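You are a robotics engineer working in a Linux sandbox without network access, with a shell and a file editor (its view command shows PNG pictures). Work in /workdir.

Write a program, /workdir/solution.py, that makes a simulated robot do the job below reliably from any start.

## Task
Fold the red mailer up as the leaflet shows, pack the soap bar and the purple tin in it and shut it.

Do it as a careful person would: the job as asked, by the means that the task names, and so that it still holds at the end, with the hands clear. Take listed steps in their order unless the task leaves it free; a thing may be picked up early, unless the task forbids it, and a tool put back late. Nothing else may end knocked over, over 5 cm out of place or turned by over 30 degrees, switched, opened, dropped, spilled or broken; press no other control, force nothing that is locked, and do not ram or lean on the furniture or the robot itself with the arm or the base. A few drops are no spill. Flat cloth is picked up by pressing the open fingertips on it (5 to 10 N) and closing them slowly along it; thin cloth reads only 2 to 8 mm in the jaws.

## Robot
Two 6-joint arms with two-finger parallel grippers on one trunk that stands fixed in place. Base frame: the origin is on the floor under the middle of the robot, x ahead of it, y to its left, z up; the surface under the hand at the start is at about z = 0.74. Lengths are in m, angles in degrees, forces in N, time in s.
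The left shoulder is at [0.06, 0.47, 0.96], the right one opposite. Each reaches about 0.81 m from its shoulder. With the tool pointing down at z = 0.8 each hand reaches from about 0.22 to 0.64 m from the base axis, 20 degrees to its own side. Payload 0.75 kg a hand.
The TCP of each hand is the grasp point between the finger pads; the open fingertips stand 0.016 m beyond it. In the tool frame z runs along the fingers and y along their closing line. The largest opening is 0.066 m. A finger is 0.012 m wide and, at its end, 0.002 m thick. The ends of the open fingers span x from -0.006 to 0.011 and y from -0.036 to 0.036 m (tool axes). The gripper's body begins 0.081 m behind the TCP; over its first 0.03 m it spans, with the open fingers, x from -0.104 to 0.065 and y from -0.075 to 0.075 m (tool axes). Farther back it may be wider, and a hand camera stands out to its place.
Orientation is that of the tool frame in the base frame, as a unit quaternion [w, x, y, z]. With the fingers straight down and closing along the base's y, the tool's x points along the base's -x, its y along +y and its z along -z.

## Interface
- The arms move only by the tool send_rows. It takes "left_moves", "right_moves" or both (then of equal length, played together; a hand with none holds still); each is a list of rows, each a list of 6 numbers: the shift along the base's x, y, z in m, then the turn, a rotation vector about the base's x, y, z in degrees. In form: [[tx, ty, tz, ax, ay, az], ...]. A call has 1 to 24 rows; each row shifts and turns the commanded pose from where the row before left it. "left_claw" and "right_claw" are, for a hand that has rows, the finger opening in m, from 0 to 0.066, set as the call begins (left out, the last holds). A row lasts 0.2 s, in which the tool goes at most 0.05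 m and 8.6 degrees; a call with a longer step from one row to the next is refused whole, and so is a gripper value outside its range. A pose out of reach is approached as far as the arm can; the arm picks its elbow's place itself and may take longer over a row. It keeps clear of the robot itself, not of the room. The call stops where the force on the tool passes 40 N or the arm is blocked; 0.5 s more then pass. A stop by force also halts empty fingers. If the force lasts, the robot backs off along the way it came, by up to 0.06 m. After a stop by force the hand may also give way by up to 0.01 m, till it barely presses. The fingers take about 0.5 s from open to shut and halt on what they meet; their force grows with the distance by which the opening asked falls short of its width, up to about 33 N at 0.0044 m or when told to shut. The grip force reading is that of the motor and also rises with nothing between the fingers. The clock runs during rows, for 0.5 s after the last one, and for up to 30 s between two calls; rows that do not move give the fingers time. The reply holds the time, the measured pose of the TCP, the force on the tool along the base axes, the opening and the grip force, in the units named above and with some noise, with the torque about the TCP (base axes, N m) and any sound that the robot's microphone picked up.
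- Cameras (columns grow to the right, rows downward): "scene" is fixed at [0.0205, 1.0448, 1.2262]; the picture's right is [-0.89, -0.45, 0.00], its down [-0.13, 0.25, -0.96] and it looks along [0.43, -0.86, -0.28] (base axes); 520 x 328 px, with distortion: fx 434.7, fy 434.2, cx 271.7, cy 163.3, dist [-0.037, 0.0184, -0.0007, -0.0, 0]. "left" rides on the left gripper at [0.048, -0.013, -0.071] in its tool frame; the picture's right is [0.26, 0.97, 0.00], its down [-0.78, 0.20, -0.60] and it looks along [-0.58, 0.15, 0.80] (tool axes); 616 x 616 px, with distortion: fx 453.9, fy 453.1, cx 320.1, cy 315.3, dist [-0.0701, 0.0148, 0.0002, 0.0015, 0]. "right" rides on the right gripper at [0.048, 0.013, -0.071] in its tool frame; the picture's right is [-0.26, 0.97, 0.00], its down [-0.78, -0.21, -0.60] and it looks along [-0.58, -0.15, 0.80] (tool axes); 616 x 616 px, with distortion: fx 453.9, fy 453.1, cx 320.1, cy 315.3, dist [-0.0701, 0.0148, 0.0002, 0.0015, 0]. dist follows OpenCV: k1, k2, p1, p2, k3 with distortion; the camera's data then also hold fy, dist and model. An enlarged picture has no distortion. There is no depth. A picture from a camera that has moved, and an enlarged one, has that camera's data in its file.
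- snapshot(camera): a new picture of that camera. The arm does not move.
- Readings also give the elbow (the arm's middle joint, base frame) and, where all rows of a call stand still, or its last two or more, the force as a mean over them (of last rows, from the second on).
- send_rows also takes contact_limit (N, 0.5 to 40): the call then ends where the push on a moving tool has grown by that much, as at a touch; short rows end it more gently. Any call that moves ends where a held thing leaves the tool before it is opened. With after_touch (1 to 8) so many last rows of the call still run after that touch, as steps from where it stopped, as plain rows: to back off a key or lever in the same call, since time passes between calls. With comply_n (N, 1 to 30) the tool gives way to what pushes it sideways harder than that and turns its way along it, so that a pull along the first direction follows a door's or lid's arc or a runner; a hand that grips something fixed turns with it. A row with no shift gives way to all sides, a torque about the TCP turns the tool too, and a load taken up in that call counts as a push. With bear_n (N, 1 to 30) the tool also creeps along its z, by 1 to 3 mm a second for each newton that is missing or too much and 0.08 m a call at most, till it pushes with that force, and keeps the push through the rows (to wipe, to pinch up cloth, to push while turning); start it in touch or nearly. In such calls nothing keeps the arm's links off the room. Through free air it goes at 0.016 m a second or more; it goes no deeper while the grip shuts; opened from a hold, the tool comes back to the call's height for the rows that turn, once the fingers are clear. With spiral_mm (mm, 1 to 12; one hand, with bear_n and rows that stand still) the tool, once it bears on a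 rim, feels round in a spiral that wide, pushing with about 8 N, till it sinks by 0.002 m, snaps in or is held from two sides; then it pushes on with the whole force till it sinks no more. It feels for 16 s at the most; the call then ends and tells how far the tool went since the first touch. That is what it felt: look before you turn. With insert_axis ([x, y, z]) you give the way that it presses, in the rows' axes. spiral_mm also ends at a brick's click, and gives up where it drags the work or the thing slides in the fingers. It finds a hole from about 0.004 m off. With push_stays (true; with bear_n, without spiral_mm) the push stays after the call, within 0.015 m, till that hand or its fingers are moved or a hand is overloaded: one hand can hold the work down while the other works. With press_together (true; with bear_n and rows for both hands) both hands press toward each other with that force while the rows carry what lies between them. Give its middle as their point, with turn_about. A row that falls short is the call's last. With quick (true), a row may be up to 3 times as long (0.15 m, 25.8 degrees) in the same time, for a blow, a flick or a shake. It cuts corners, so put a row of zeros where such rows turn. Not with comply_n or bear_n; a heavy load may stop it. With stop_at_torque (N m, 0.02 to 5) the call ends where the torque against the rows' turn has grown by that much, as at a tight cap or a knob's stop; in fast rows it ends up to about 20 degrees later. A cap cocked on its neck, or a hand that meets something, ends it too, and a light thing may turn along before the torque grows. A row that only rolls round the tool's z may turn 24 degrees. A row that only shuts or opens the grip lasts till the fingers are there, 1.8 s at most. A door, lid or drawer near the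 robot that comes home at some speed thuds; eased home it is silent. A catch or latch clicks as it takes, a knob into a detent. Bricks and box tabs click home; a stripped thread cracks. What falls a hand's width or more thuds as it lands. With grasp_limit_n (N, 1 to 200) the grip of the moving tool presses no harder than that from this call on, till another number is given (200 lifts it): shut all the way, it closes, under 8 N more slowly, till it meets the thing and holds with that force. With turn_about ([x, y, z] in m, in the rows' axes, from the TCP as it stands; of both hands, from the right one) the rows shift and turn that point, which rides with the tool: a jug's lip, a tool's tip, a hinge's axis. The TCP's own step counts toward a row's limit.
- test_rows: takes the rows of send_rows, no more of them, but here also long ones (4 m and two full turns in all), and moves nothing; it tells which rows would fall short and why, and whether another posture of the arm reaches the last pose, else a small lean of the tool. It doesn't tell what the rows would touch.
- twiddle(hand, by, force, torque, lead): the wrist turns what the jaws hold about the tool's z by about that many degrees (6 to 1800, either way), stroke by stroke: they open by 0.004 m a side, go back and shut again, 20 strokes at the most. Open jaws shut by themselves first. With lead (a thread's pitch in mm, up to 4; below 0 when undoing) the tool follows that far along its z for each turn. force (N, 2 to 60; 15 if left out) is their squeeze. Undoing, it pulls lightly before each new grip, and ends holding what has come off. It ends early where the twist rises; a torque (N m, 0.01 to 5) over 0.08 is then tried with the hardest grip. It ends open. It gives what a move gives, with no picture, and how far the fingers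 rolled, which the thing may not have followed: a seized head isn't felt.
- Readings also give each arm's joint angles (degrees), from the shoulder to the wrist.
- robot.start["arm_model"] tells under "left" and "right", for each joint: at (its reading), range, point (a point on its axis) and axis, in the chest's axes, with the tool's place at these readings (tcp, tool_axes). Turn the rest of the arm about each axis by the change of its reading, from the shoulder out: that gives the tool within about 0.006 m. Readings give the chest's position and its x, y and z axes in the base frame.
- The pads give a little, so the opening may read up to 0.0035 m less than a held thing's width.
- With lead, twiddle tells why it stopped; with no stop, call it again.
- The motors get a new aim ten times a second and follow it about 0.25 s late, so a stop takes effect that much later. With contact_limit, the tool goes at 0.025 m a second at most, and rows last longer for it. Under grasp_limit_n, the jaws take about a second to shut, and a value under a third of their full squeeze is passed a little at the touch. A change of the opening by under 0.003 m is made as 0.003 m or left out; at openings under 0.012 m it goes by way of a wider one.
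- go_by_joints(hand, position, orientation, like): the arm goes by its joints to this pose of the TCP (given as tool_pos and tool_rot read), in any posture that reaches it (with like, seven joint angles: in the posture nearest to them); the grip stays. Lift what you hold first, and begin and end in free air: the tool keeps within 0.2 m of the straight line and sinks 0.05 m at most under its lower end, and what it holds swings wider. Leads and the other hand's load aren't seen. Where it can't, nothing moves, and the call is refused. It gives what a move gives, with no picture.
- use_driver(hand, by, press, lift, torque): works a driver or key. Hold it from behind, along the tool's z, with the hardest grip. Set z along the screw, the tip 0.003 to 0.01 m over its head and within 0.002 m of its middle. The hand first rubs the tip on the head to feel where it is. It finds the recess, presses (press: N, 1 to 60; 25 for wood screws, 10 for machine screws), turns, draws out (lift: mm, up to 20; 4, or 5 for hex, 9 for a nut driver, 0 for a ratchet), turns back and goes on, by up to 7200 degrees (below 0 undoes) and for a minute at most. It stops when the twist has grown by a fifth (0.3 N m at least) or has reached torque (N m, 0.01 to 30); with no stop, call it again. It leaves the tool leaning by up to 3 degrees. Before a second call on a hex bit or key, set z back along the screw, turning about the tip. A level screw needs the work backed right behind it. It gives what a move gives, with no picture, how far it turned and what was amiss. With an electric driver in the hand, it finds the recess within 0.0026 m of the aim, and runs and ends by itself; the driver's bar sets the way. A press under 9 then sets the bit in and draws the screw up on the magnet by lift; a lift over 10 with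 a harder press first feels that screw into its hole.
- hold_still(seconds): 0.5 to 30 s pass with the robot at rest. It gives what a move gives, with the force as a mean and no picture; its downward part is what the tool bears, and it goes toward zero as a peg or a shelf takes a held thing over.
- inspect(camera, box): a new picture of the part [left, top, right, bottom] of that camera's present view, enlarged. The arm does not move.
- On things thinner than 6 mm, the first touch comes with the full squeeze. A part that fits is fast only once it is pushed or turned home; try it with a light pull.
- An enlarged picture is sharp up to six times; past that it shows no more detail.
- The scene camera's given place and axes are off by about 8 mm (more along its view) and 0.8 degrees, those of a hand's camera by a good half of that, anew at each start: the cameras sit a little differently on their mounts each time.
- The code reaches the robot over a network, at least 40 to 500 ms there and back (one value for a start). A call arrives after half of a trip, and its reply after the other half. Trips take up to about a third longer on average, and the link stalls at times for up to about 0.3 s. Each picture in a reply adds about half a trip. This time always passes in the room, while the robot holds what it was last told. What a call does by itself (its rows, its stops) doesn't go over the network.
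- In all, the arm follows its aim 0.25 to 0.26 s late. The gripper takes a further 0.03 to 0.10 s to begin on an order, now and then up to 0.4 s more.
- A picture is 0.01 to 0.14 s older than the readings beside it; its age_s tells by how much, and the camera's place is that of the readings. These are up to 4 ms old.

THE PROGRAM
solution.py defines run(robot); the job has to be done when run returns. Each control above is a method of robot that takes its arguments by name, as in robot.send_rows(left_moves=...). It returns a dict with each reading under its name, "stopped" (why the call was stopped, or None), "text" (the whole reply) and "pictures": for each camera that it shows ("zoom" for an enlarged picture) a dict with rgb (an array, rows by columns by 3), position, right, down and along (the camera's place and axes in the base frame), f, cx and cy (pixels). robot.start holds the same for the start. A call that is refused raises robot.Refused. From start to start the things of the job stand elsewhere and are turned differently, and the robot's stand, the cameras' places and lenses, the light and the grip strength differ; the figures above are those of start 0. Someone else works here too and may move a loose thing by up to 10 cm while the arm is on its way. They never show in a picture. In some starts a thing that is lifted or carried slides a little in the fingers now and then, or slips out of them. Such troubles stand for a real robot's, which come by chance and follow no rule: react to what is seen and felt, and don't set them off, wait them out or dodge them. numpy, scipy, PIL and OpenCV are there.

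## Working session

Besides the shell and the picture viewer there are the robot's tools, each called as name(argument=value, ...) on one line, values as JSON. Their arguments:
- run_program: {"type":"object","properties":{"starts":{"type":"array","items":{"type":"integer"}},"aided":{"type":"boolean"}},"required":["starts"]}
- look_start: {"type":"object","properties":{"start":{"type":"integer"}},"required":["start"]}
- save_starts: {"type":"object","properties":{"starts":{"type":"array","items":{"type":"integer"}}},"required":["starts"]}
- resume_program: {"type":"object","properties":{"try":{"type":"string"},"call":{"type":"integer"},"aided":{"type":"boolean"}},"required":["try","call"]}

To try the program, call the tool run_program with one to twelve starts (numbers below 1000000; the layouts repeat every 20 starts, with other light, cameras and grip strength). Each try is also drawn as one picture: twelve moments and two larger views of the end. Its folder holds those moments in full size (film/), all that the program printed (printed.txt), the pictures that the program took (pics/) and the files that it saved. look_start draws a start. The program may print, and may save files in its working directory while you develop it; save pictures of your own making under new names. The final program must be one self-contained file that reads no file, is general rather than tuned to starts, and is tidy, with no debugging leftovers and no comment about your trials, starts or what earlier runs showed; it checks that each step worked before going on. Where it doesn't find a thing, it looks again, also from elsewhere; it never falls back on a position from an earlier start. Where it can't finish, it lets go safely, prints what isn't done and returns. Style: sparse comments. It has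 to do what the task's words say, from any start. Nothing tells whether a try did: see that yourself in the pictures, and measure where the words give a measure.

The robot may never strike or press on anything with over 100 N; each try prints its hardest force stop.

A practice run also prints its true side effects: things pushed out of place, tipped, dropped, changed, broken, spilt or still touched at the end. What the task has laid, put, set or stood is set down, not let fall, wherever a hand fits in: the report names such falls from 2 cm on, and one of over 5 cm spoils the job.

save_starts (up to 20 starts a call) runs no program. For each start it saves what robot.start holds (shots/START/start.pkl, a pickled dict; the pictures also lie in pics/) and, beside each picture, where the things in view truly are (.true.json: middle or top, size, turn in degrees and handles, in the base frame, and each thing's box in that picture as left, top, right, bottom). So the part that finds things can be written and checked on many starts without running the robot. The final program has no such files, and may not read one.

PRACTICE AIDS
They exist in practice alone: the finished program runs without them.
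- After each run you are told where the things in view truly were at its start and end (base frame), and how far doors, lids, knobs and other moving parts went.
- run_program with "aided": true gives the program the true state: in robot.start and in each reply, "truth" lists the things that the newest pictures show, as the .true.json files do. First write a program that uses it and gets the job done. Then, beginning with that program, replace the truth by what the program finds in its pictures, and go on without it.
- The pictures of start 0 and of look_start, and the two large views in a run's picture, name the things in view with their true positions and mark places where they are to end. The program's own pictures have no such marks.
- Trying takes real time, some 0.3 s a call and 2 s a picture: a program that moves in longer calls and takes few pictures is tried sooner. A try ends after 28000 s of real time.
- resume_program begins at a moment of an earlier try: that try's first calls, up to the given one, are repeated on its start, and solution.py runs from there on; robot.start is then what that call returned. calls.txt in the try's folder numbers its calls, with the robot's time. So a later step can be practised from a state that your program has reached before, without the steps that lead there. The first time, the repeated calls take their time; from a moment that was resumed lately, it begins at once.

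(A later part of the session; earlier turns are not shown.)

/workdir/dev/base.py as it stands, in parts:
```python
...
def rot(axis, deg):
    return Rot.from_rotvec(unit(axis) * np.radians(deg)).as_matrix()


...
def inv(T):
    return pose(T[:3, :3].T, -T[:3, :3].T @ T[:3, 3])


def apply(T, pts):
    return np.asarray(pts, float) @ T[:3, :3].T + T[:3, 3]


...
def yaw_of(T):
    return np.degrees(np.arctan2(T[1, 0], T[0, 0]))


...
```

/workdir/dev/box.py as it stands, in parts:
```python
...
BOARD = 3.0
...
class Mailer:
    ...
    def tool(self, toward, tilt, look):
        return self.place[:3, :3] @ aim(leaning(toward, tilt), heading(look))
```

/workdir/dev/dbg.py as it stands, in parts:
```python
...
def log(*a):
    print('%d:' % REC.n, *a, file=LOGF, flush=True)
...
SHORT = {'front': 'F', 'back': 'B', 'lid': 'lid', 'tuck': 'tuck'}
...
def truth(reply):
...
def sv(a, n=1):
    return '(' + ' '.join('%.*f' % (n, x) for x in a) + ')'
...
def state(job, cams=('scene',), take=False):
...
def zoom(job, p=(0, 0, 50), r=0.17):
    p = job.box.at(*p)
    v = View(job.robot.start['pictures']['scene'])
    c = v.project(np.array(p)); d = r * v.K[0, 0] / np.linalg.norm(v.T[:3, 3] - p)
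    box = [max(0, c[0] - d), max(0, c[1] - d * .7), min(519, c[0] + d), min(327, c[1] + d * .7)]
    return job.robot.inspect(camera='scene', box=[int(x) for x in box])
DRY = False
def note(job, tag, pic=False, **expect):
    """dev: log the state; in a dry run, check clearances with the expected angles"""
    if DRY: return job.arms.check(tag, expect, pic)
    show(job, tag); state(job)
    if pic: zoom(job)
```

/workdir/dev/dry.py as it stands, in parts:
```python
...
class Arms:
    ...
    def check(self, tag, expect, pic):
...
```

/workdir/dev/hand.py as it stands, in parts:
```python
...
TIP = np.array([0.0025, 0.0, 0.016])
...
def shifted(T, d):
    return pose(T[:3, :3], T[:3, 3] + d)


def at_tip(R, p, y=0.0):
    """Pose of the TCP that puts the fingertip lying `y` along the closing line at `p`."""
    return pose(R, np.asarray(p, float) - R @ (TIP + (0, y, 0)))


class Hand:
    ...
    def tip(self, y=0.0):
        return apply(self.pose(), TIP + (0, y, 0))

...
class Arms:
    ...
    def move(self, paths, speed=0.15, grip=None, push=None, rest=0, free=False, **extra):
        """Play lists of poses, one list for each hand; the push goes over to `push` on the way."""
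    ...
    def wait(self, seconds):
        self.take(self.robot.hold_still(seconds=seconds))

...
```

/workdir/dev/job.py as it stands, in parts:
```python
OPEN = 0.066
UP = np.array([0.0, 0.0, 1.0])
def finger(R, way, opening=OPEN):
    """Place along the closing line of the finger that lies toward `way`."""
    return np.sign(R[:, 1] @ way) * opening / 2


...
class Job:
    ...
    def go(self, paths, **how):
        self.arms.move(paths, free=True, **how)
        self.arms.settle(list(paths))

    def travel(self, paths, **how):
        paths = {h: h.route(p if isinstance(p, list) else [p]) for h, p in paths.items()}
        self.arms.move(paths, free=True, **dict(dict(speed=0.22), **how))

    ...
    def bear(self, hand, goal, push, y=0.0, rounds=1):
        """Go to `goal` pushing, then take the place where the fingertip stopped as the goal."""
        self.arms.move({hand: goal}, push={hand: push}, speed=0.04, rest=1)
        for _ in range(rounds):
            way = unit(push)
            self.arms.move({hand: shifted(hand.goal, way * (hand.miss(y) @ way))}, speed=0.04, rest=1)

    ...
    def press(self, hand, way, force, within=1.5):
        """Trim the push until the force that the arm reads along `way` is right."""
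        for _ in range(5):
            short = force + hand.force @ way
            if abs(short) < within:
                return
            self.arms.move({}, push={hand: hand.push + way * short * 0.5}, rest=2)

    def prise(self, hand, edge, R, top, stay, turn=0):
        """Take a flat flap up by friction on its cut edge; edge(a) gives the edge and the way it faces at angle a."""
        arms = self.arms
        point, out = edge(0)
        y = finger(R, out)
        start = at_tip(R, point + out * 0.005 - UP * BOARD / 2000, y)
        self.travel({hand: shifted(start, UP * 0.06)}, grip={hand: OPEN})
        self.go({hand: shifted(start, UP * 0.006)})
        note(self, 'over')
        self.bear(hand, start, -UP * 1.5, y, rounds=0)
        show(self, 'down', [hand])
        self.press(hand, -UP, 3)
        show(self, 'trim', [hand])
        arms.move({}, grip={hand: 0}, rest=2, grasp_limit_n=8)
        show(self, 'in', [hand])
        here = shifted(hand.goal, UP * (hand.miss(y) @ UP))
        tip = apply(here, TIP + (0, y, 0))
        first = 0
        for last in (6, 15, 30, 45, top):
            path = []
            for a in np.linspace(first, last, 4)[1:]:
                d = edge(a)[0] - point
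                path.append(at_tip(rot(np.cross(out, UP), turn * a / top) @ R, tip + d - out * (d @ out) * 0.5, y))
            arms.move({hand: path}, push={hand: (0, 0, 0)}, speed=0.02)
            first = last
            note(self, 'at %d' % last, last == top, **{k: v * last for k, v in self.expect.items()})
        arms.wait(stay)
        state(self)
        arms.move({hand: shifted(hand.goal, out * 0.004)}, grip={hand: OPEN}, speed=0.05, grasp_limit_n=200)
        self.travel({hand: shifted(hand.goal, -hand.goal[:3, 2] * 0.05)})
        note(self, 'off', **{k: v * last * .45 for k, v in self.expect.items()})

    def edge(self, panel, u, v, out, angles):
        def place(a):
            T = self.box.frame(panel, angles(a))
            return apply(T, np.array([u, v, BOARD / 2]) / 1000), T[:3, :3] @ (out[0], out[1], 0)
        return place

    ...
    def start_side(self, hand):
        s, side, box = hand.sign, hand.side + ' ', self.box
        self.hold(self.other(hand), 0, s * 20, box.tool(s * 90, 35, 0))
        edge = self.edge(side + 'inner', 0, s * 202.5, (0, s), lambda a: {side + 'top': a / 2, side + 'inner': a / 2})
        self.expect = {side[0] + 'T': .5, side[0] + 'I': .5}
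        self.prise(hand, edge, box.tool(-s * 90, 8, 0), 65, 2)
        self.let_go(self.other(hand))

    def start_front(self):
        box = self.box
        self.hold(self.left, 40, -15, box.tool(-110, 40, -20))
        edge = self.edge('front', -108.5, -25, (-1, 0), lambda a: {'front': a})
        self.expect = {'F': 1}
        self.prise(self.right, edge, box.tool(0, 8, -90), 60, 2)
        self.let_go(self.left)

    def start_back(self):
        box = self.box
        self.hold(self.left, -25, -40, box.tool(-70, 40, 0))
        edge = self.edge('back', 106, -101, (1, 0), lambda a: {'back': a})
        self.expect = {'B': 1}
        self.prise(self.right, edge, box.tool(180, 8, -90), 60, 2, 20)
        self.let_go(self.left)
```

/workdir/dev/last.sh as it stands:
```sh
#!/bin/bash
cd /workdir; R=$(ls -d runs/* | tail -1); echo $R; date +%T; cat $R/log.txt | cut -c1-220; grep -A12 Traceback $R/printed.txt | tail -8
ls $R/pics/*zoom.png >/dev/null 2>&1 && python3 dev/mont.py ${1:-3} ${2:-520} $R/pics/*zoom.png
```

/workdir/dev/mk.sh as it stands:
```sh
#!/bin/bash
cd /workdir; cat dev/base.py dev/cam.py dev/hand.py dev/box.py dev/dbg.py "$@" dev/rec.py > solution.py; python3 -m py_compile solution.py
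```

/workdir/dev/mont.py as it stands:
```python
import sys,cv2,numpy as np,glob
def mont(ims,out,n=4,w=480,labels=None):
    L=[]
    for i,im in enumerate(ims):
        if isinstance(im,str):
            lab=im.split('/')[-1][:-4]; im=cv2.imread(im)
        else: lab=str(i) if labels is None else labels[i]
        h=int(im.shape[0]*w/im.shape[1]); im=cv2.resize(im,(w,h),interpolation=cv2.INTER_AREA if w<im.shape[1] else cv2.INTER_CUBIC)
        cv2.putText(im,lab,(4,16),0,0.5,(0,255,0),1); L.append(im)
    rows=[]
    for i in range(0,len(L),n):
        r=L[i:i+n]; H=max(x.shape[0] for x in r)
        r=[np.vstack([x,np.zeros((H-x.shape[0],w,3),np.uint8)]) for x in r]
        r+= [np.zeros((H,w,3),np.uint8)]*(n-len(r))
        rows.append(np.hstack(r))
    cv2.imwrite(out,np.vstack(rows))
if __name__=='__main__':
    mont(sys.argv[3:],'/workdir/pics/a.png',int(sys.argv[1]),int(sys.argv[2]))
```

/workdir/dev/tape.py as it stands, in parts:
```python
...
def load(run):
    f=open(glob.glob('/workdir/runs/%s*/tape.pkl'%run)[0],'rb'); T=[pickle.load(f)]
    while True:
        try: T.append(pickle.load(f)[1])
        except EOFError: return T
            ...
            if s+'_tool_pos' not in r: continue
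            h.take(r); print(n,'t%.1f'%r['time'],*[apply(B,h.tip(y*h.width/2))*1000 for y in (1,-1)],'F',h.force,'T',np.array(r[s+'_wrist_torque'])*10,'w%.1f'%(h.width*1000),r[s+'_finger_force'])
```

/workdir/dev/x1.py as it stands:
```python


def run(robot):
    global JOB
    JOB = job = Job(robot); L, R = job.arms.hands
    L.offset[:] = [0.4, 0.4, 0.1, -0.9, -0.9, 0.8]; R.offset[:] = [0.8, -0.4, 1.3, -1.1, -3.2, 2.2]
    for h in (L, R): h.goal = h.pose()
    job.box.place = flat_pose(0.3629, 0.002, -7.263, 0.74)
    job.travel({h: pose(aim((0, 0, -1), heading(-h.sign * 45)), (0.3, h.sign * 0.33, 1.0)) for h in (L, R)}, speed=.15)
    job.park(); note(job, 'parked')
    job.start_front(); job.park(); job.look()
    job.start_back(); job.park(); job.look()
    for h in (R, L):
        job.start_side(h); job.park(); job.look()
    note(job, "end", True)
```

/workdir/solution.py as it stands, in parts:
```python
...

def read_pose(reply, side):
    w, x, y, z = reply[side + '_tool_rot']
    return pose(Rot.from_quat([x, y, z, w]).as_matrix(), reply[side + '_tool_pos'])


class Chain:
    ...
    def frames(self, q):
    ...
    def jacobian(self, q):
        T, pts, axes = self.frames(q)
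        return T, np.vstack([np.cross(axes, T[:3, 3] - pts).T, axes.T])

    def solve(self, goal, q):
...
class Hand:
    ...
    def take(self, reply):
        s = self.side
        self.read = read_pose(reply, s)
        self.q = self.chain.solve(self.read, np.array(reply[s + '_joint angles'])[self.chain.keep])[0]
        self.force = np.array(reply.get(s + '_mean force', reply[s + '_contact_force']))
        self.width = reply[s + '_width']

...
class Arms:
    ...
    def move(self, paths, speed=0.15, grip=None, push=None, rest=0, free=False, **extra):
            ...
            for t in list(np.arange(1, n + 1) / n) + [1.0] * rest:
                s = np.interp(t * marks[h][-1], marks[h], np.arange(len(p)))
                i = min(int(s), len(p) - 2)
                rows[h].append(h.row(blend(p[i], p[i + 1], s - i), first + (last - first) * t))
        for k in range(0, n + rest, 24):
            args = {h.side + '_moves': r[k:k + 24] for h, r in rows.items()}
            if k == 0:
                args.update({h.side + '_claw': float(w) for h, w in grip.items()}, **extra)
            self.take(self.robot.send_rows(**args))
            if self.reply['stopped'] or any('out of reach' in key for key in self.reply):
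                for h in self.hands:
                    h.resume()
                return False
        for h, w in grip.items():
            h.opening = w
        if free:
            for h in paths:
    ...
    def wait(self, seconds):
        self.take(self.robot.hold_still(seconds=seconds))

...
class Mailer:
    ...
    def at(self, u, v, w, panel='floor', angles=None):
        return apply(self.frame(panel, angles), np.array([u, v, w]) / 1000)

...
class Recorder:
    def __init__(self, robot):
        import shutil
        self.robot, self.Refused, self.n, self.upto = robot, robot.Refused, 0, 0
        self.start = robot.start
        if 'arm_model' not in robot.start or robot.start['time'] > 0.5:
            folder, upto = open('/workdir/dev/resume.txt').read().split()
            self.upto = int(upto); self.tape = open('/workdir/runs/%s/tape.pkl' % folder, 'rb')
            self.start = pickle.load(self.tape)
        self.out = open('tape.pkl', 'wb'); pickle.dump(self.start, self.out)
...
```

View /workdir/pics/a.png

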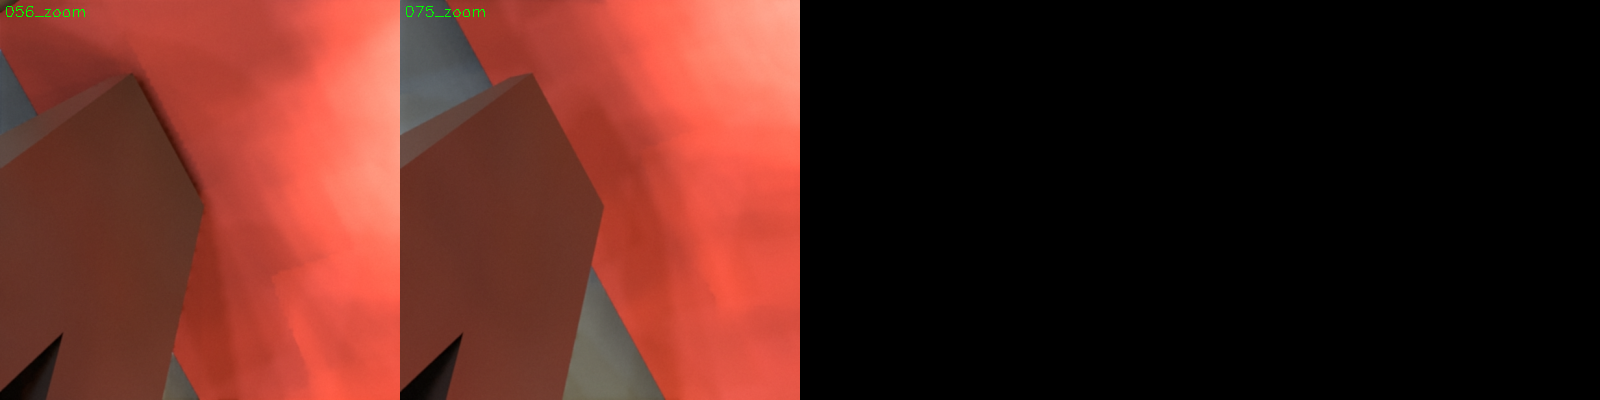

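```bash
cd /workdir
python3 - <<'E'
s=open('dev/job.py').read()
a=s.index('    def prise('); b=s.index('    def edge(')
s=s[:a]+'''    def prise(self, hand, edge, R, top, stay, turn=0):
        """Take a flat flap up by friction on its cut edge; edge(a) gives the edge and the way it faces at angle a."""
        arms = self.arms
        point, out = edge(0)
        y = finger(R, out)
        start = at_tip(R, point + out * 0.007 - UP * BOARD / 2000, y)
        self.travel({hand: shifted(start, UP * 0.06)}, grip={hand: OPEN})
        self.go({hand: shifted(start, UP * 0.006)})
        note(self, 'over')
        self.bear(hand, start, -UP * 4, y, rounds=0)
        self.press(hand, -UP, 9)
        near(self, 'down', hand, y)
        level = hand.tip(y)[2]
        y *= 0.6
        arms.move({hand: shifted(hand.goal, -UP * 0.001)}, grip={hand: OPEN * 0.6}, rest=2)
        near(self, 'jaw', hand, y)
        arms.move({hand: shifted(hand.goal, -out * 0.007)}, speed=0.03, rest=1)
        near(self, 'in', hand, y)
        first = 0
        for last in (8, 20, 35, top):
            path = []
            for a in np.linspace(first, last, 4)[1:]:
                p, way = edge(a)
                path.append(at_tip(rot(np.cross(out, UP), turn * a / top) @ R, p - way * 0.013 + UP * (level - point[2] + 0.004), y))
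            arms.move({hand: path}, push={hand: (0, 0, 0)}, speed=0.03)
            first = last
            near(self, 'at %d' % last, hand, y, last == top, **{k: v * last for k, v in self.expect.items()})
        arms.wait(stay)
        state(self)
        arms.move({hand: shifted(hand.goal, way * 0.02)}, speed=0.05)
        self.travel({hand: shifted(hand.goal, -hand.goal[:3, 2] * 0.05)})
        note(self, 'off', **{k: v * last * .45 for k, v in self.expect.items()})

'''+s[b:]
s=s.replace('box.tool(-s * 90, 8, 0)','box.tool(-s * 90, 7, 0)').replace('box.tool(0, 8, -90), 60','box.tool(0, 7, -90), 55').replace('box.tool(180, 8, -90), 60','box.tool(180, 7, -90), 55')
open('dev/job.py','w').write(s)
s=open('dev/dbg.py').read()
s+='''def near(job, tag, hand, y=0.0, pic=False, **expect):
    if DRY: return job.arms.check(tag, expect, pic)
    B = job.box.place; p = apply(inv(B), hand.tip(y)); g = apply(inv(B), apply(hand.goal, TIP + (0, y, 0)))
    b, A, m, T = truth(job.robot.snapshot(camera='scene')); d = inv(B) @ b if b is not None else np.eye(4)
    r = job.arms.reply
    extra = [l for l in r['text'].split('\\n') if not any(l.startswith(k) for k in ('time', 'left_', 'right_', 'chest', 'left joints', 'right joints', 'stops so far'))]
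    log(tag, hand.side[0], sv(p * 1000), 'goal', sv(g * 1000, 0), 'F', sv(B[:3, :3].T @ hand.force, 0), 'w%.0f' % (hand.width * 1000), 'box', sv(d[:2, 3] * 1000, 0), '%.1f' % yaw_of(d), 'tilt %d' % m['tilt'] if m and m['tilt'] > 1 else '', ' '.join('%s=%.0f' % (v, A[k]) for k, v in SHORT.items() if k in A and abs(A[k]) > 1.5), extra or '', r['stopped'] or '')
    if pic: zoom(job)
'''
open('dev/dbg.py','w').write(s)
E
dev/mk.sh dev/job.py dev/x1.py
```

```text
(no output)
```

run_program(starts=[1], aided=true)

```text
start 1: the program ran to its end; ended at 187 s after 155 calls; force stops 0; side effects: none; picture: runs/020_start1/film.png
truly, at the start (base frame, m): red mailer middle [0.363, 0.002, 0.741], turned -97.0 degrees; soap bar middle [0.655, 0.265, 0.749], turned -63.0 degrees; red mailer inside top [0.367, 0.001, 0.743], turned -97.0 degrees; purple tin middle [0.62, -0.215, 0.749], turned 115.0 degrees; red mailer right outer wall middle [0.348, -0.113, 0.741], turned to -0.0 degrees (shut 90.0, open 0.0); red mailer right wall top middle [0.345, -0.144, 0.741], turned to 0.0 degrees (shut 90.0, open 0.0); red mailer right front ear middle [0.27, -0.096, 0.741], turned to -0.0 degrees (shut 90.0, open 0.0); red mailer right inner wall middle [0.341, -0.174, 0.741], turned to 0.0 degrees (shut 90.0, open 0.0); red mailer right back ear middle [0.429, -0.116, 0.741], turned to 0.0 degrees (shut 90.0, open 0.0); red mailer front wall middle [0.282, 0.012, 0.741], turned to 0.0 degrees (shut 90.0, open 0.0); red mailer back wall middle [0.444, -0.008, 0.741], turned to -0.0 degrees (shut 90.0, open 0.0); red mailer right lid wing middle [0.512, -0.115, 0.741], turned to 0.0 degrees (shut 90.0, open 0.0); red mailer lid middle [0.523, -0.018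, 0.741], turned to -0.0 degrees (shut 90.0, open 0.0); red mailer left outer wall middle [0.378, 0.117, 0.741], turned to -0.0 degrees (shut 90.0, open 0.0); red mailer left front ear middle [0.297, 0.12, 0.741], turned to -0.0 degrees (shut 90.0, open 0.0); red mailer left back ear middle [0.456, 0.1, 0.741], turned to 0.0 degrees (shut 90.0, open 0.0)
truly, at the end (base frame, m): red mailer middle [0.357, 0.008, 0.742], turned -101.0 degrees; soap bar middle [0.655, 0.265, 0.749], turned -63.0 degrees; red mailer inside top [0.361, 0.007, 0.743], turned -101.0 degrees; purple tin middle [0.62, -0.215, 0.749], turned 115.0 degrees; red mailer left inner wall middle [0.39, 0.177, 0.757], turned to 32.7 degrees (shut 90.0, open 0.0); red mailer right inner wall middle [0.324, -0.162, 0.756], turned to 31.2 degrees (shut 90.0, open 0.0); orange salt slab middle [0.33, -0.384, 0.753], turned -94.0 degrees; red mailer left wall top middle [0.385, 0.152, 0.742], turned to 0.4 degrees (shut 90.0, open 0.0); red mailer right wall top middle [0.329, -0.136, 0.742], turned to 0.4 degrees (shut 90.0, open 0.0); pink salt slab middle [0.42, -0.386, 0.753], turned -94.0 degrees; red mailer left front ear middle [0.299, 0.13, 0.742], turned to 0.0 degrees (shut 90.0, open 0.0); red mailer left outer wall middle [0.379, 0.122, 0.742], turned to 0.2 degrees (shut 90.0, open 0.0); red mailer right outer wall middle [0.335, -0.106, 0.742], turned to 0.1 degrees (shut 90.0, open 0.0); red mailer right back ear middle [0.415, -0.114, 0.742], turned to 0.1 degrees (shut 90.0, open 0.0); red mailer right front ear middle [0.257, -0.083, 0.742], turned to 0.0 degrees (shut 90.0, open 0.0); red mailer left back ear middle [0.457, 0.099, 0.742], turned to 0.1 degrees (shut 90.0, open 0.0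)
truly, parts that move: red mailer right outer wall turns from 90 (shut) to 0 (open) degrees: -0 at the start, -0 to 3.8 on the way, 0.1 at the end; red mailer right wall top turns from 90 (shut) to 0 (open) degrees: 0 at the start, -0.1 to 10.3 on the way, 0.4 at the end; red mailer right front ear turns from 90 (shut) to 0 (open) degrees: -0 at the start, -0 to -0 on the way, 0 at the end; red mailer right inner wall turns from 90 (shut) to 0 (open) degrees: 0 at the start, -0.1 to 62.3 on the way, 31.2 at the end; red mailer right back ear turns from 90 (shut) to 0 (open) degrees: 0 at the start, 0 to 9.5 on the way, 0.1 at the end; red mailer front wall turns from 90 (shut) to 0 (open) degrees: 0 at the start, 0 to 1.1 on the way, 1 at the end; red mailer back wall turns from 90 (shut) to 0 (open) degrees: -0 at the start, -0 to 10.1 on the way, -0 at the end; red mailer right lid wing turns from 90 (shut) to 0 (open) degrees: 0 at the start, 0 to 0 on the way, 0 at the end
```

```bash
cd /workdir; dev/last.sh 3 500 | sed 's/ ?.*//'
```

```text
runs/020_start1
18:26:25
2: parked  
3:       box (0.363 0.002 0.741) -7.0 moved (0 0) 0.3 tilt 0 
15: over | l (40 -13 1) e(0 2 -0) F(-4 8 22) w0.0 | r (-83 -25 9) e(-0 0 -1) F(1 2 -1) w66.1  
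16:       box (0.363 0.002 0.741) -7.2 moved (0 -0) 0.0 tilt 0 
21: down r (-116.6 -26.9 0.3) goal (-115 -25 0) F (-1 -3 10) w66 box (0 -0) 0.2    
23: jaw r (-105.7 -24.3 1.6) goal (-102 -25 1) F (-2 1 1) w40 box (1 -0) 0.2    
25: in r (-95.2 -22.7 5.4) goal (-95 -25 1) F (-2 -5 2) w40 box (1 -0) 0.2    
27: at 8 r (-95.4 -26.3 5.9) goal (-95 -25 10) F (-1 -1 -2) w40 box (1 -0) 0.2    
29: at 20 r (-94.0 -27.3 11.9) goal (-93 -25 18) F (-0 -0 -2) w40 box (1 -0) 0.2    
31: at 35 r (-89.0 -27.0 20.9) goal (-88 -25 28) F (-1 -0 -3) w40 box (1 -0) 0.2    
33: at 55 r (-78.8 -26.5 32.2) goal (-78 -25 38) F (-1 -1 -3) w40 box (1 -0) 0.2    
36:       box (0.364 0.001 0.741) -7.1 moved (1 -0) 0.2 tilt 0 
38: off | l (41 -13 1) e(1 2 0) F(-4 3 23) w0.0 | r (-77 -25 100) e(-1 -0 -6) F(-0 -0 -2) w40.0  
39:       box (0.364 0.001 0.741) -7.1 moved (1 -0) 0.2 tilt 0 
44:       box (0.361 0.005 0.741) -7.0 moved (-2 3) 0.3 tilt 0 
54: over | l (-25 -40 3) e(0 -0 -0) F(-7 9 24) w0.0 | r (80 -100 10) e(-1 1 -0) F(1 -0 1) w66.1  
55:       box (0.362 0.004 0.741) -7.2 moved (1 -1) -0.2 tilt 0 
58: down r (110.9 -101.8 -1.5) goal (113 -101 0) F (-2 -2 10) w65 box (1 -1) -0.2    
60: jaw r (105.2 -105.2 -0.7) goal (100 -101 1) F (3 -2 4) w40 box (0 -2) -1.3    
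62: in r (103.9 -106.6 -1.1) goal (93 -101 1) F (12 6 -1) w41 box (0 -3) -2.0    
64: at 8 r (102.6 -108.8 2.8) goal (93 -101 8) F (12 5 -3) w41 box (-0 -3) -2.6  B=4 rBe=3  
66: at 20 r (100.9 -109.7 9.9) goal (91 -101 16) F (11 4 -4) w41 box (0 -4) -3.1  B=10 rBe=10  
68: at 35 r (85.4 -102.9 18.9) goal (86 -101 25) F (3 5 -2) w39 box (-0 -4) -3.1    
70: at 55 r (75.7 -102.4 29.4) goal (76 -101 34) F (2 4 -2) w39 box (-0 -4) -3.1    
73:       box (0.361 0.001 0.741) -10.1 moved (0 -4) -3.1 tilt 0 
75: off | l (-26 -42 3) e(-1 -2 0) F(-6 5 22) w0.0 | r (57 -102 91) e(-0 -1 -4) F(-0 -0 -2) w39.2  
76:       box (0.361 0.001 0.741) -10.2 moved (0 -4) -3.2 tilt 0 
81:       box (0.359 0.006 0.742) -11.0 moved (-2 1) -4.0 tilt 0 
91: over | l (-1 -20 2) e(-1 0 -0) F(-6 10 26) w0.0 | r (-1 -177 9) e(-1 -0 -1) F(2 3 -1) w66.1  
92:       box (0.359 0.006 0.741) -10.7 moved (0 0) 0.3 tilt 0 
97: down r (-2.1 -210.6 -0.9) goal (0 -209 0) F (-1 -2 8) w66 box (0 -0) 0.3    
99: jaw r (-1.4 -201.9 -0.8) goal (0 -196 1) F (-1 -9 12) w42 box (1 0) 0.4    
101: in r (-1.5 -200.8 -0.7) goal (0 -189 1) F (-7 -21 13) w43 box (1 0) 0.4    
103: at 8 r (-1.3 -201.1 0.2) goal (0 -189 9) F (-2 -12 -3) w43 box (1 0) 0.4    
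105: at 20 r (-1.3 -200.9 8.1) goal (0 -187 18) F (-1 -14 -3) w43 box (1 0) 0.4  rO=4  
107: at 35 r (-1.0 -197.1 19.8) goal (0 -182 28) F (-3 -16 0) w43 box (1 0) 0.4  rT=10 rI=12  
109: at 65 r (1.2 -177.6 41.6) goal (0 -166 42) F (-6 -20 18) w43 box (2 3) 0.9  rI=55  
112:       box (0.362 0.009 0.741) -10.1 moved (2 3) 0.9 tilt 0 rI=62
114: off | l (1 -18 2) e(1 2 -0) F(-5 9 25) w0.0 | r (0 -161 112) e(0 -0 -1) F(-0 -0 -2) w40.0  
115:       box (0.362 0.008 0.741) -10.2 moved (2 3) 0.8 tilt 0 rI=31
119:       box (0.358 0.011 0.742) -10.0 moved (-2 5) 1.0 tilt 0 rI=31
128: over | l (-1 178 9) e(-1 1 -1) F(2 -1 0) w66.1 | r (-1 21 2) e(-1 1 -0) F(-7 -10 23) w0.0  
129:       box (0.359 0.012 0.741) -10.4 moved (1 1) -0.4 tilt 0 
131: down l (-2.9 210.5 -2.3) goal (0 209 0) F (-2 1 8) w66 box (1 1) -0.4    
133: jaw l (-2.9 201.7 -2.0) goal (0 196 1) F (-5 7 12) w41 box (0 1) -0.4    
135: in l (-2.9 201.6 -2.0) goal (0 189 1) F (-9 11 12) w42 box (0 1) -0.4    
137: at 8 l (-2.4 201.4 -1.1) goal (0 189 8) F (-3 9 -2) w42 box (0 1) -0.4    
139: at 20 l (-1.4 201.1 8.4) goal (0 187 16) F (-4 12 -2) w42 box (1 1) -0.7  lO=3 lT=2 lI=2  
141: at 35 l (-0.2 196.9 20.8) goal (-0 182 26) F (-5 13 1) w42 box (2 1) -1.1  lT=12 lI=13  
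143: at 65 l (2.2 173.2 46.2) goal (0 166 41) F (-8 9 9) w41 box (2 -0) -1.4  lT=4 lI=60  
146:       box (0.360 0.011 0.741) -11.4 moved (2 -0) -1.4 tilt 0 lT=4 lI=65
148: off | l (0 161 110) e(0 0 -2) F(-1 -0 -2) w40.0 | r (1 21 2) e(1 1 -0) F(-5 -10 23) w0.0  
149:       box (0.360 0.011 0.741) -11.5 moved (2 0) -1.5 tilt 0 lI=33
153:       box (0.357 0.008 0.742) -11.0 moved (-1 -4) -1.0 tilt 0 lI=33 rI=31
153: end  
154:       box (0.357 0.008 0.742) -11.0 moved (0 0) -0.0 tilt 0 lI=33 rI=31
```

```bash
cd /workdir
cat > dev/jfit.py <<'E'
# joint torque (from the force reading) against command error, from calls.txt-free replay of a run's own solution
import sys, pickle, os, numpy as np, types, cv2
run_dir = os.path.abspath(sys.argv[1]); src = open(sys.argv[2] if len(sys.argv) > 2 else 'solution.py').read()
os.chdir('/tmp'); G = {}; exec(src, G)
tape = open(run_dir + '/tape.pkl', 'rb'); start = pickle.load(tape); D = []
class Fake:
    Refused = Exception
    def __init__(s): s.start = start
    def __getattr__(s, name):
        def call(**k):
            was, r = pickle.load(tape); assert was == name
            if name in ('send_rows', 'hold_still'):
                for h in G['JOB'].arms.hands:
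                    c = h.chain; T = G['read_pose'](r, h.side); q = c.solve(T, np.array(r[h.side + '_joint angles'])[c.keep])[0]
                    qc = c.solve(h.command, q)[0]; _, J = c.jacobian(q)
                    W = np.r_[r[h.side + '_contact_force'], r[h.side + '_wrist_torque']]
                    D.append((h.sign, r['time'], q, qc, -J.T @ W, h.q_goal.copy(), h.play.copy(), W, h.side + '_moves' in k))
            return r
        return call
try: G['run'](Fake())
except EOFError: pass
pickle.dump(D, open('/tmp/jfit.pkl', 'wb'))
img = np.full((800, 1500, 3), 255, np.uint8)
for j in range(6):
    ox, oy = 250 + 500 * (j % 3), 200 + 400 * (j // 3); e = np.array([d[3][j] - d[2][j] for d in D]); t = np.array([d[4][j] for d in D])
    se, st = 230 / np.abs(e).max(), 180 / np.abs(t).max()
    cv2.line(img, (ox - 240, oy), (ox + 240, oy), (0, 0, 0)); cv2.line(img, (ox, oy - 190), (ox, oy + 190), (0, 0, 0))
    cv2.putText(img, 'q%d e max %.1f deg, tau max %.1f' % (j + 1, np.abs(e).max(), np.abs(t).max()), (ox - 240, oy - 180), 0, .5, (0, 0, 0))
    for d, a, b in zip(D, e, t): cv2.circle(img, (int(ox + a * se), int(oy - b * st)), 2, (0, 0, 255) if d[0] > 0 else (255, 0, 0), -1)
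cv2.imwrite('/workdir/pics/a.png', img)
E
python3 dev/jfit.py runs/020_start1
```

```text
(no output)
```

View /workdir/pics/a.png

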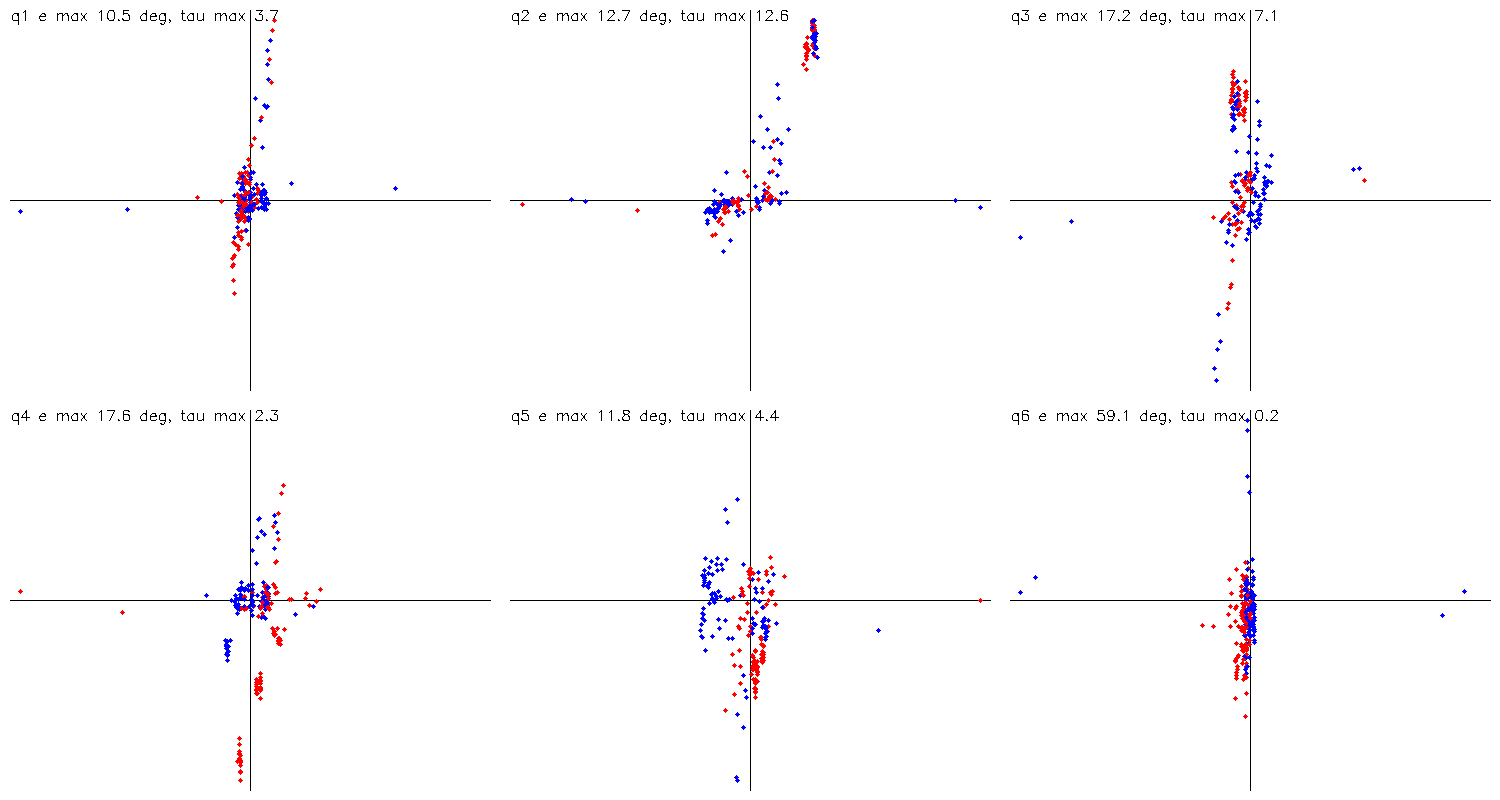

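```bash
cd /workdir; ls runs/020_start1 | head -20; head -c 900 runs/020_start1/calls.txt; python3 -c "
import pickle
f=open('runs/020_start1/tape.pkl','rb'); s=pickle.load(f); n,r=pickle.load(f); print(r['text']); print(list(r))"
```

```text
calls.txt
film
film.png
log.txt
pics
printed.txt
solution.py
tape.pkl
1 3.5 s send_rows
2 5.7 s send_rows
3 5.8 s snapshot
4 8.9 s send_rows
5 10.1 s send_rows
6 11.1 s send_rows
7 12.1 s send_rows
8 13.1 s send_rows
9 15.5 s send_rows
10 16.5 s send_rows
11 22.0 s send_rows
12 24.2 s send_rows
13 25.2 s send_rows
14 26.2 s send_rows
15 27.2 s send_rows
16 27.3 s snapshot
17 28.7 s send_rows
18 30.3 s send_rows
19 31.5 s send_rows
20 32.9 s send_rows
21 33.0 s snapshot
22 34.5 s send_rows
23 34.6 s snapshot
24 35.8 s send_rows
25 35.9 s snapshot
26 37.2 s send_rows
27 37.3 s snapshot
28 38.3 s send_rows
29 38.4 s snapshot
30 39.5 s send_rows
31 39.6 s snapshot
32 40.8 s send_rows
33 40.9 s snapshot
34 41.1 s inspect
35 43.7 s hold_still
36 43.8 s snapshot
37 44.9 s send_rows
38 45.9 s send_rows
39 46.0 s snapshot
40 48.3 s send_rows
41 49.4 s send_rows
42 54.8 s send_rows
43 57.0 s send_rows
44 57.1 s snapshot
45 61.0 s send_rows
46 62.2 s send_rows
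47 63.time: 3.5
left_tool_pos: [0.2951, 0.329, 1.0008]
left_tool_rot: [0.005, 0.38, 0.925, -0.008]
left_contact_force: [-2.7, 1.2, 0.0]
left_wrist_torque: [0.04, 0.12, -0.01]
left_width: 0.0661
left_finger_force: 0.1
left_joint angles: [30.4, -15.2, 0.0, 117.6, 0.8, 76.9, -14.6]
left_elbow: [0.0419, 0.481, 1.265]
right_tool_pos: [0.2954, -0.3329, 1.0091]
right_tool_rot: [-0.011, -0.39, 0.921, 0.019]
right_contact_force: [3.2, 2.7, 0.8]
right_wrist_torque: [0.02, -0.05, -0.03]
right_width: 0.0661
right_finger_force: 0.0
right_joint angles: [28.6, -14.8, 0.0, 115.6, 2.3, 80.2, -17.7]
right_elbow: [0.043, -0.479, 1.265]
left joints allow a turn about the tool's z of: [160.0, -190.0]
right joints allow a turn about the tool's z of: [190.0, -150.0]
chest position: [0.0, -0.0003, 0.9601]
chest axes: [[1.0, 0.0, 0.0], [0.0, 1.0, 0.0], [0.0, 0.0, 1.0]]
['stopped', 'text', 'time', 'left_tool_pos', 'left_tool_rot', 'left_contact_force', 'left_wrist_torque', 'left_width', 'left_finger_force', 'left_joint angles', 'left_elbow', 'right_tool_pos', 'right_tool_rot', 'right_contact_force', 'right_wrist_torque', 'right_width', 'right_finger_force', 'right_joint angles', 'right_elbow', "left joints allow a turn about the tool's z of", "right joints allow a turn about the tool's z of", 'chest position', 'chest axes', 'truth', 'pictures']
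```

```bash
cd /workdir; cat > dev/jrec.py <<'E'
# replays runs, stores per call: commanded joint path and reading
import sys, pickle, os, numpy as np
out = []
for run_dir in [os.path.abspath(a) for a in sys.argv[1:]]:
    src = open(run_dir + '/solution.py').read(); cwd = os.getcwd(); os.chdir('/tmp'); G = {}; exec(src, G)
    tape = open(run_dir + '/tape.pkl', 'rb'); start = pickle.load(tape)
    S = {s: dict(T=G['read_pose'](start, s), c=G['Chain'](start, s), D=[]) for s in ('left', 'right')}
    for s in S: S[s]['q'] = S[s]['c'].at.copy()
    class Fake:
        Refused = Exception
        def __init__(s): s.start = start
        def __getattr__(s, name):
            def call(**k):
                was, r = pickle.load(tape); assert was == name
                if name in ('send_rows', 'hold_still'):
                    if r['stopped']: raise EOFError
                    for side, A in S.items():
                        c = A['c']; path = []
                        for row in k.get(side + '_moves', []):
                            A['T'] = G['pose'](G['from_rotvec'](np.radians(row[3:])) @ A['T'][:3, :3], A['T'][:3, 3] + row[:3])
                            A['q'] = c.solve(A['T'], A['q'])[0]; path.append((A['q'].copy(), c.jacobian(A['q'])))
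                        q = c.solve(G['read_pose'](r, side), np.array(r[side + '_joint angles'])[c.keep])[0]; _, J = c.jacobian(q); F, pts, axes = c.frames(q)
                        W = np.r_[r.get(side + '_mean force', r[side + '_contact_force']), r[side + '_wrist_torque']]
                        masses = [(0.8, (pts[1] + pts[2]) / 2, 1), (0.4, (pts[2] + pts[3]) / 2, 2), (0.4, (pts[3] + pts[4]) / 2, 3), (0.9, pts[4] + 0.09 * F[:3, 2], 4)]
                        g = np.array([sum(np.cross(p - pts[j], [0, 0, -9.8 * m]) @ axes[j] for m, p, kk in masses if kk >= j) for j in range(6)])
                        A['D'].append(dict(path=path, q=q, tau=-J.T @ W, g=g, J=J, W=W, t=r['time'], T=F))
                return r
            return call
    try: G['run'](Fake())
    except Exception as e: print(run_dir, type(e).__name__)
    os.chdir(cwd); out.append({s: A['D'] for s, A in S.items()})
pickle.dump(out, open('/tmp/jrec.pkl', 'wb'))
E
python3 dev/jrec.py runs/017_start1 runs/018_start1 runs/019_start1 runs/020_start1
cat > dev/jfit.py <<'E'
import pickle, numpy as np, cv2
from scipy.optimize import least_squares
np.set_printoptions(suppress=True, linewidth=200, precision=2)
R = pickle.load(open('/tmp/jrec.pkl', 'rb')); img = np.full((800, 1500, 3), 255, np.uint8)
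for side in ('left', 'right'):
    seqs = []
    for run in R:
        D = run[side]; Q = np.array([p[0] for d in D for p in d['path']]); M = np.array([np.degrees(np.linalg.inv(p[1][1])) @ np.block([[np.eye(3), np.zeros((3, 3))], [np.zeros((3, 3)), p[1][0][:3, :3]]]) for d in D for p in d['path']])
        idx = np.cumsum([len(d['path']) for d in D]) - 1; keep = np.array([len(d['path']) > 0 for d in D])
        seqs.append((Q, M, idx[keep], *[np.array([d[k] for d in D])[keep] for k in ('q', 'tau', 'g')]))
    def model(x, full=False):
        off, d, comp, sag, bias = np.r_[x[:3] / 1000, np.radians(x[3:6])], x[6:12], x[12:18], x[18:24], x[24:30]; E = []; X = []
        for Q, M, idx, q, tau, g in seqs:
            C = Q + M @ off; A = np.empty_like(C); a = C[0].copy()
            for i, c in enumerate(C): a = np.clip(a, c - d, c + d); A[i] = a
            e = A[idx] + sag * g + bias - q; E.append(e - comp * tau); X.append((e, tau, C[idx] + sag * g + bias - q))
        return X if full else np.vstack(E)
    s = least_squares(lambda x: np.r_[model(x).ravel(), x[24:30] * .5, x[18:24] * .05], np.r_[np.zeros(6), .2, 1, .5, .2, .3, .2, np.full(6, .3), np.zeros(12)], loss='soft_l1', f_scale=.2)
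    x = s.x; print(side, 'off', x[:6], '\n play', x[6:12], 'K', 57.3 / x[12:18], '\n sag', x[18:24], 'bias', x[24:30], '\n rms', model(x).std(0), 'med', np.median(np.abs(model(x)), 0))
    X = model(x, True); e = np.vstack([a[0] for a in X]); t = np.vstack([a[1] for a in X])
    for j in range(6):
        ox, oy = 250 + 500 * (j % 3), 200 + 400 * (j // 3); se, st = 230 / 3, 180 / [4, 13, 7, 2.5, 4.5, .25][j]
        cv2.line(img, (ox - 240, oy), (ox + 240, oy), (0, 0, 0)); cv2.line(img, (ox, oy - 190), (ox, oy + 190), (0, 0, 0))
        for a, b in zip(e[:, j], t[:, j]): cv2.circle(img, (int(ox + a * se), int(oy - b * st)), 2, (0, 0, 255) if side == 'left' else (255, 0, 0), -1)
cv2.imwrite('/workdir/pics/a.png', img)
E
python3 dev/jfit.py
```

```text
/workdir/runs/019_start1 Trouble
left off [-0.25 -0.02  5.71 -0.61 -0.65 -0.07] 
 play [0.13 1.1  0.41 0.13 0.16 0.16] K [ 190.81  262.13 1032.34   68.38  308.04   58.99] 
 sag [-0.    0.12  0.03  0.77  0.63  0.  ] bias [-0.02  0.3   0.33  0.08 -0.03  0.  ] 
 rms [0.18 0.23 0.23 0.4  0.24 0.4 ] med [0.12 0.15 0.15 0.17 0.16 0.18]
right off [-1.15  0.57  9.13 -0.92 -0.73 -0.16] 
 play [0.11 1.22 0.32 0.14 0.21 0.15] K [161.94 342.19 538.33  75.6  495.51  59.73] 
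 sag [ 0.    0.16 -0.01  0.35  0.1   0.  ] bias [-0.13  0.1   0.22  0.01  0.07  0.  ] 
 rms [0.15 0.27 0.24 0.29 0.25 0.32] med [0.11 0.16 0.16 0.14 0.14 0.14]
```

View /workdir/pics/a.png

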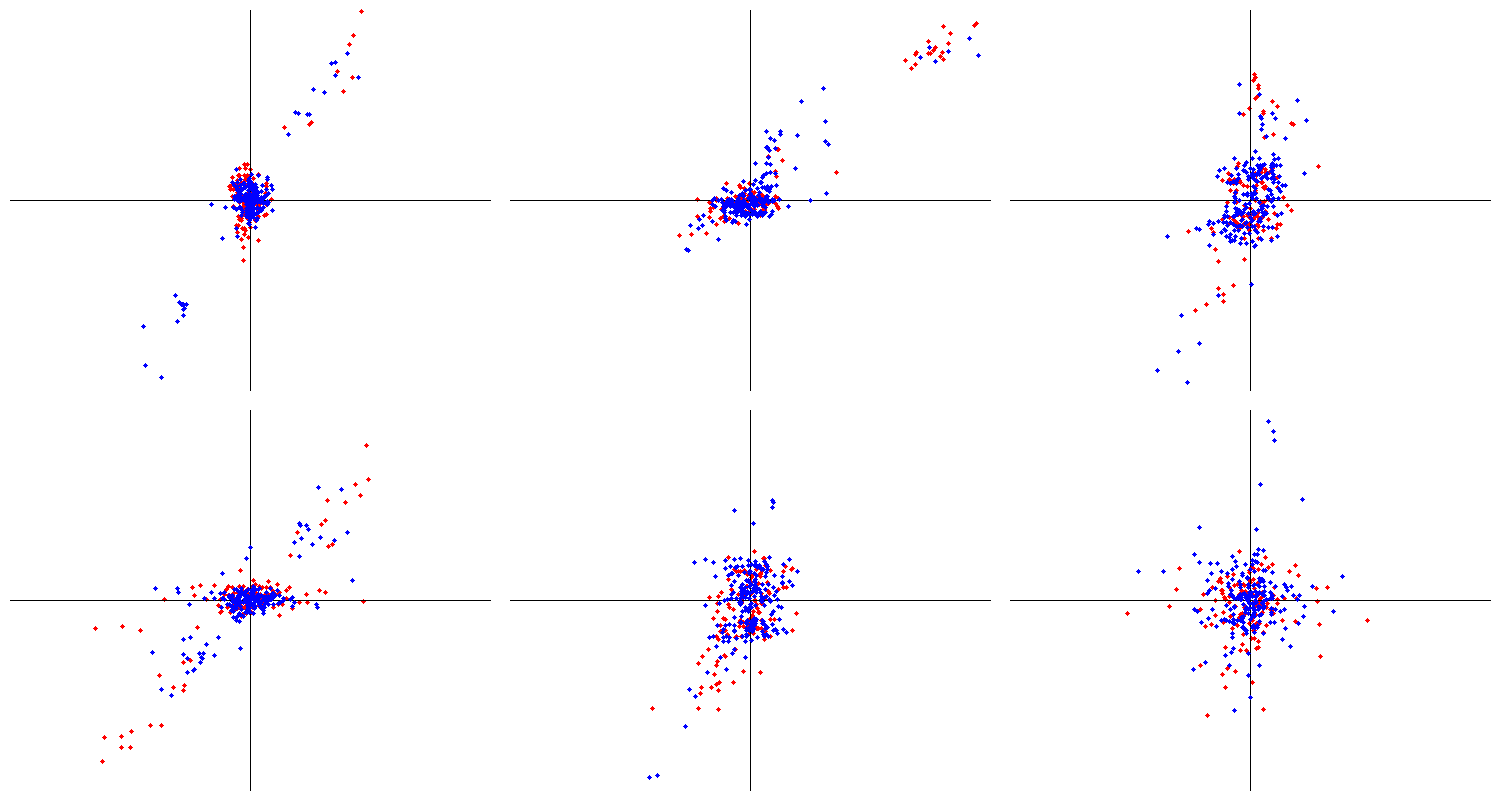

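```bash
cd /workdir; cat > dev/jfit.py <<'E'
import pickle, numpy as np, cv2
from scipy.optimize import least_squares
np.set_printoptions(suppress=True, linewidth=200, precision=2)
R = pickle.load(open('/tmp/jrec.pkl', 'rb')); img = np.full((900, 1500, 3), 255, np.uint8)
for side in ('left', 'right'):
    seqs = []
    for run in R:
        D = run[side]; Q = np.array([p[0] for d in D for p in d['path']]); M = np.array([np.degrees(np.linalg.inv(p[1][1])) @ np.block([[np.eye(3), np.zeros((3, 3))], [np.zeros((3, 3)), p[1][0][:3, :3]]]) for d in D for p in d['path']])
        Gq = np.array([d['g'] for d in D for p in d['path']])
        idx = np.cumsum([len(d['path']) for d in D]) - 1; keep = np.array([len(d['path']) > 0 for d in D])
        seqs.append((Q, M, Gq, idx[keep], *[np.array([d[k] for d in D])[keep] for k in ('q', 'tau', 'g')]))
    def model(x, full=False):
        off, d0, comp, sag, bias, d1, fr = np.r_[x[:3] / 1000, np.radians(x[3:6])], x[6:12], x[12:18], x[18:24], x[24:30], x[30:36], x[36:42]; E = []; X = []
        for Q, M, Gq, idx, q, tau, g in seqs:
            C = Q + M @ off; A = np.empty_like(C); a = C[0].copy(); dd = np.maximum(d0 + d1 * np.abs(Gq), .01)
            for i, c in enumerate(C): a = np.clip(a, c - dd[i], c + dd[i]); A[i] = a
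            st = ((C - A) / dd)[idx]
            e = A[idx] + sag * g + bias - q; t = tau - fr * st; E.append(e - comp * t); X.append((C[idx] - q, t, st, E[-1], g))
        return X if full else np.vstack(E)
    s = least_squares(lambda x: np.r_[model(x).ravel(), x[24:30] * .5, x[18:24] * .05, x[30:36] * .5, (x[36:] - [.4, .4, .8, .1, .6, .02]) * [1, .5, 1, 5, 1, 20]], np.r_[np.zeros(6), .2, 1, .5, .2, .3, .2, np.full(6, .3), np.zeros(24)], loss='soft_l1', f_scale=.2)
    x = s.x; print(side, 'off', x[:6], '\n play', x[6:12], x[30:36], 'K', 57.3 / x[12:18], 'fr', x[36:], '\n sag', x[18:24], 'bias', x[24:30], '\n rms', model(x).std(0), 'med', np.median(np.abs(model(x)), 0))
    X = model(x, True)
    if side == 'right':
        for j, k in enumerate((0, 1, 2, 4)):
            oy = 110 + 220 * j; cv2.line(img, (0, oy), (1500, oy), (0, 0, 0))
            for col, v in (((255, 0, 0), np.concatenate([a[0][:, k] for a in X[2:]]) * 30), ((0, 0, 255), np.concatenate([a[3][:, k] for a in X[2:]]) * 100), ((0, 160, 0), np.concatenate([a[1][:, k] for a in X[2:]]) * 12)):
                cv2.polylines(img, [np.c_[np.arange(len(v)) * 1490 / len(v), oy - v].astype(np.int32)], False, col)
cv2.imwrite('/workdir/pics/a.png', img)
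E
python3 dev/jfit.py
```

```text
left off [-0.13 -0.11  5.78 -0.6  -0.66 -0.07] 
 play [0.26 0.58 0.1  0.17 0.27 0.18] [-0.    0.08  0.11  0.23  0.03  0.  ] K [189.44 267.15 824.54  72.09 301.15  61.02] fr [0.37 0.19 0.89 0.1  0.64 0.02] 
 sag [-0.    0.15  0.01  0.68  0.62  0.  ] bias [-0.    0.05  0.43  0.05 -0.04  0.  ] 
 rms [0.18 0.2  0.23 0.4  0.24 0.4 ] med [0.11 0.15 0.15 0.17 0.16 0.18]
right off [-1.01  0.69  9.35 -0.93 -0.72 -0.15] 
 play [ 0.09  0.51  0.51  0.19  0.28 -1.57] [-0.    0.09 -0.03  0.34 -0.09  0.  ] K [161.87 342.49 500.45  76.83 478.92  35.84] fr [-0.05  0.13  0.88  0.11  0.58 -0.07] 
 sag [0.   0.14 0.02 0.35 0.02 0.  ] bias [-0.12  0.31  0.16  0.02  0.03  0.  ] 
 rms [0.15 0.24 0.23 0.29 0.25 0.32] med [0.11 0.13 0.16 0.15 0.14 0.14]
```

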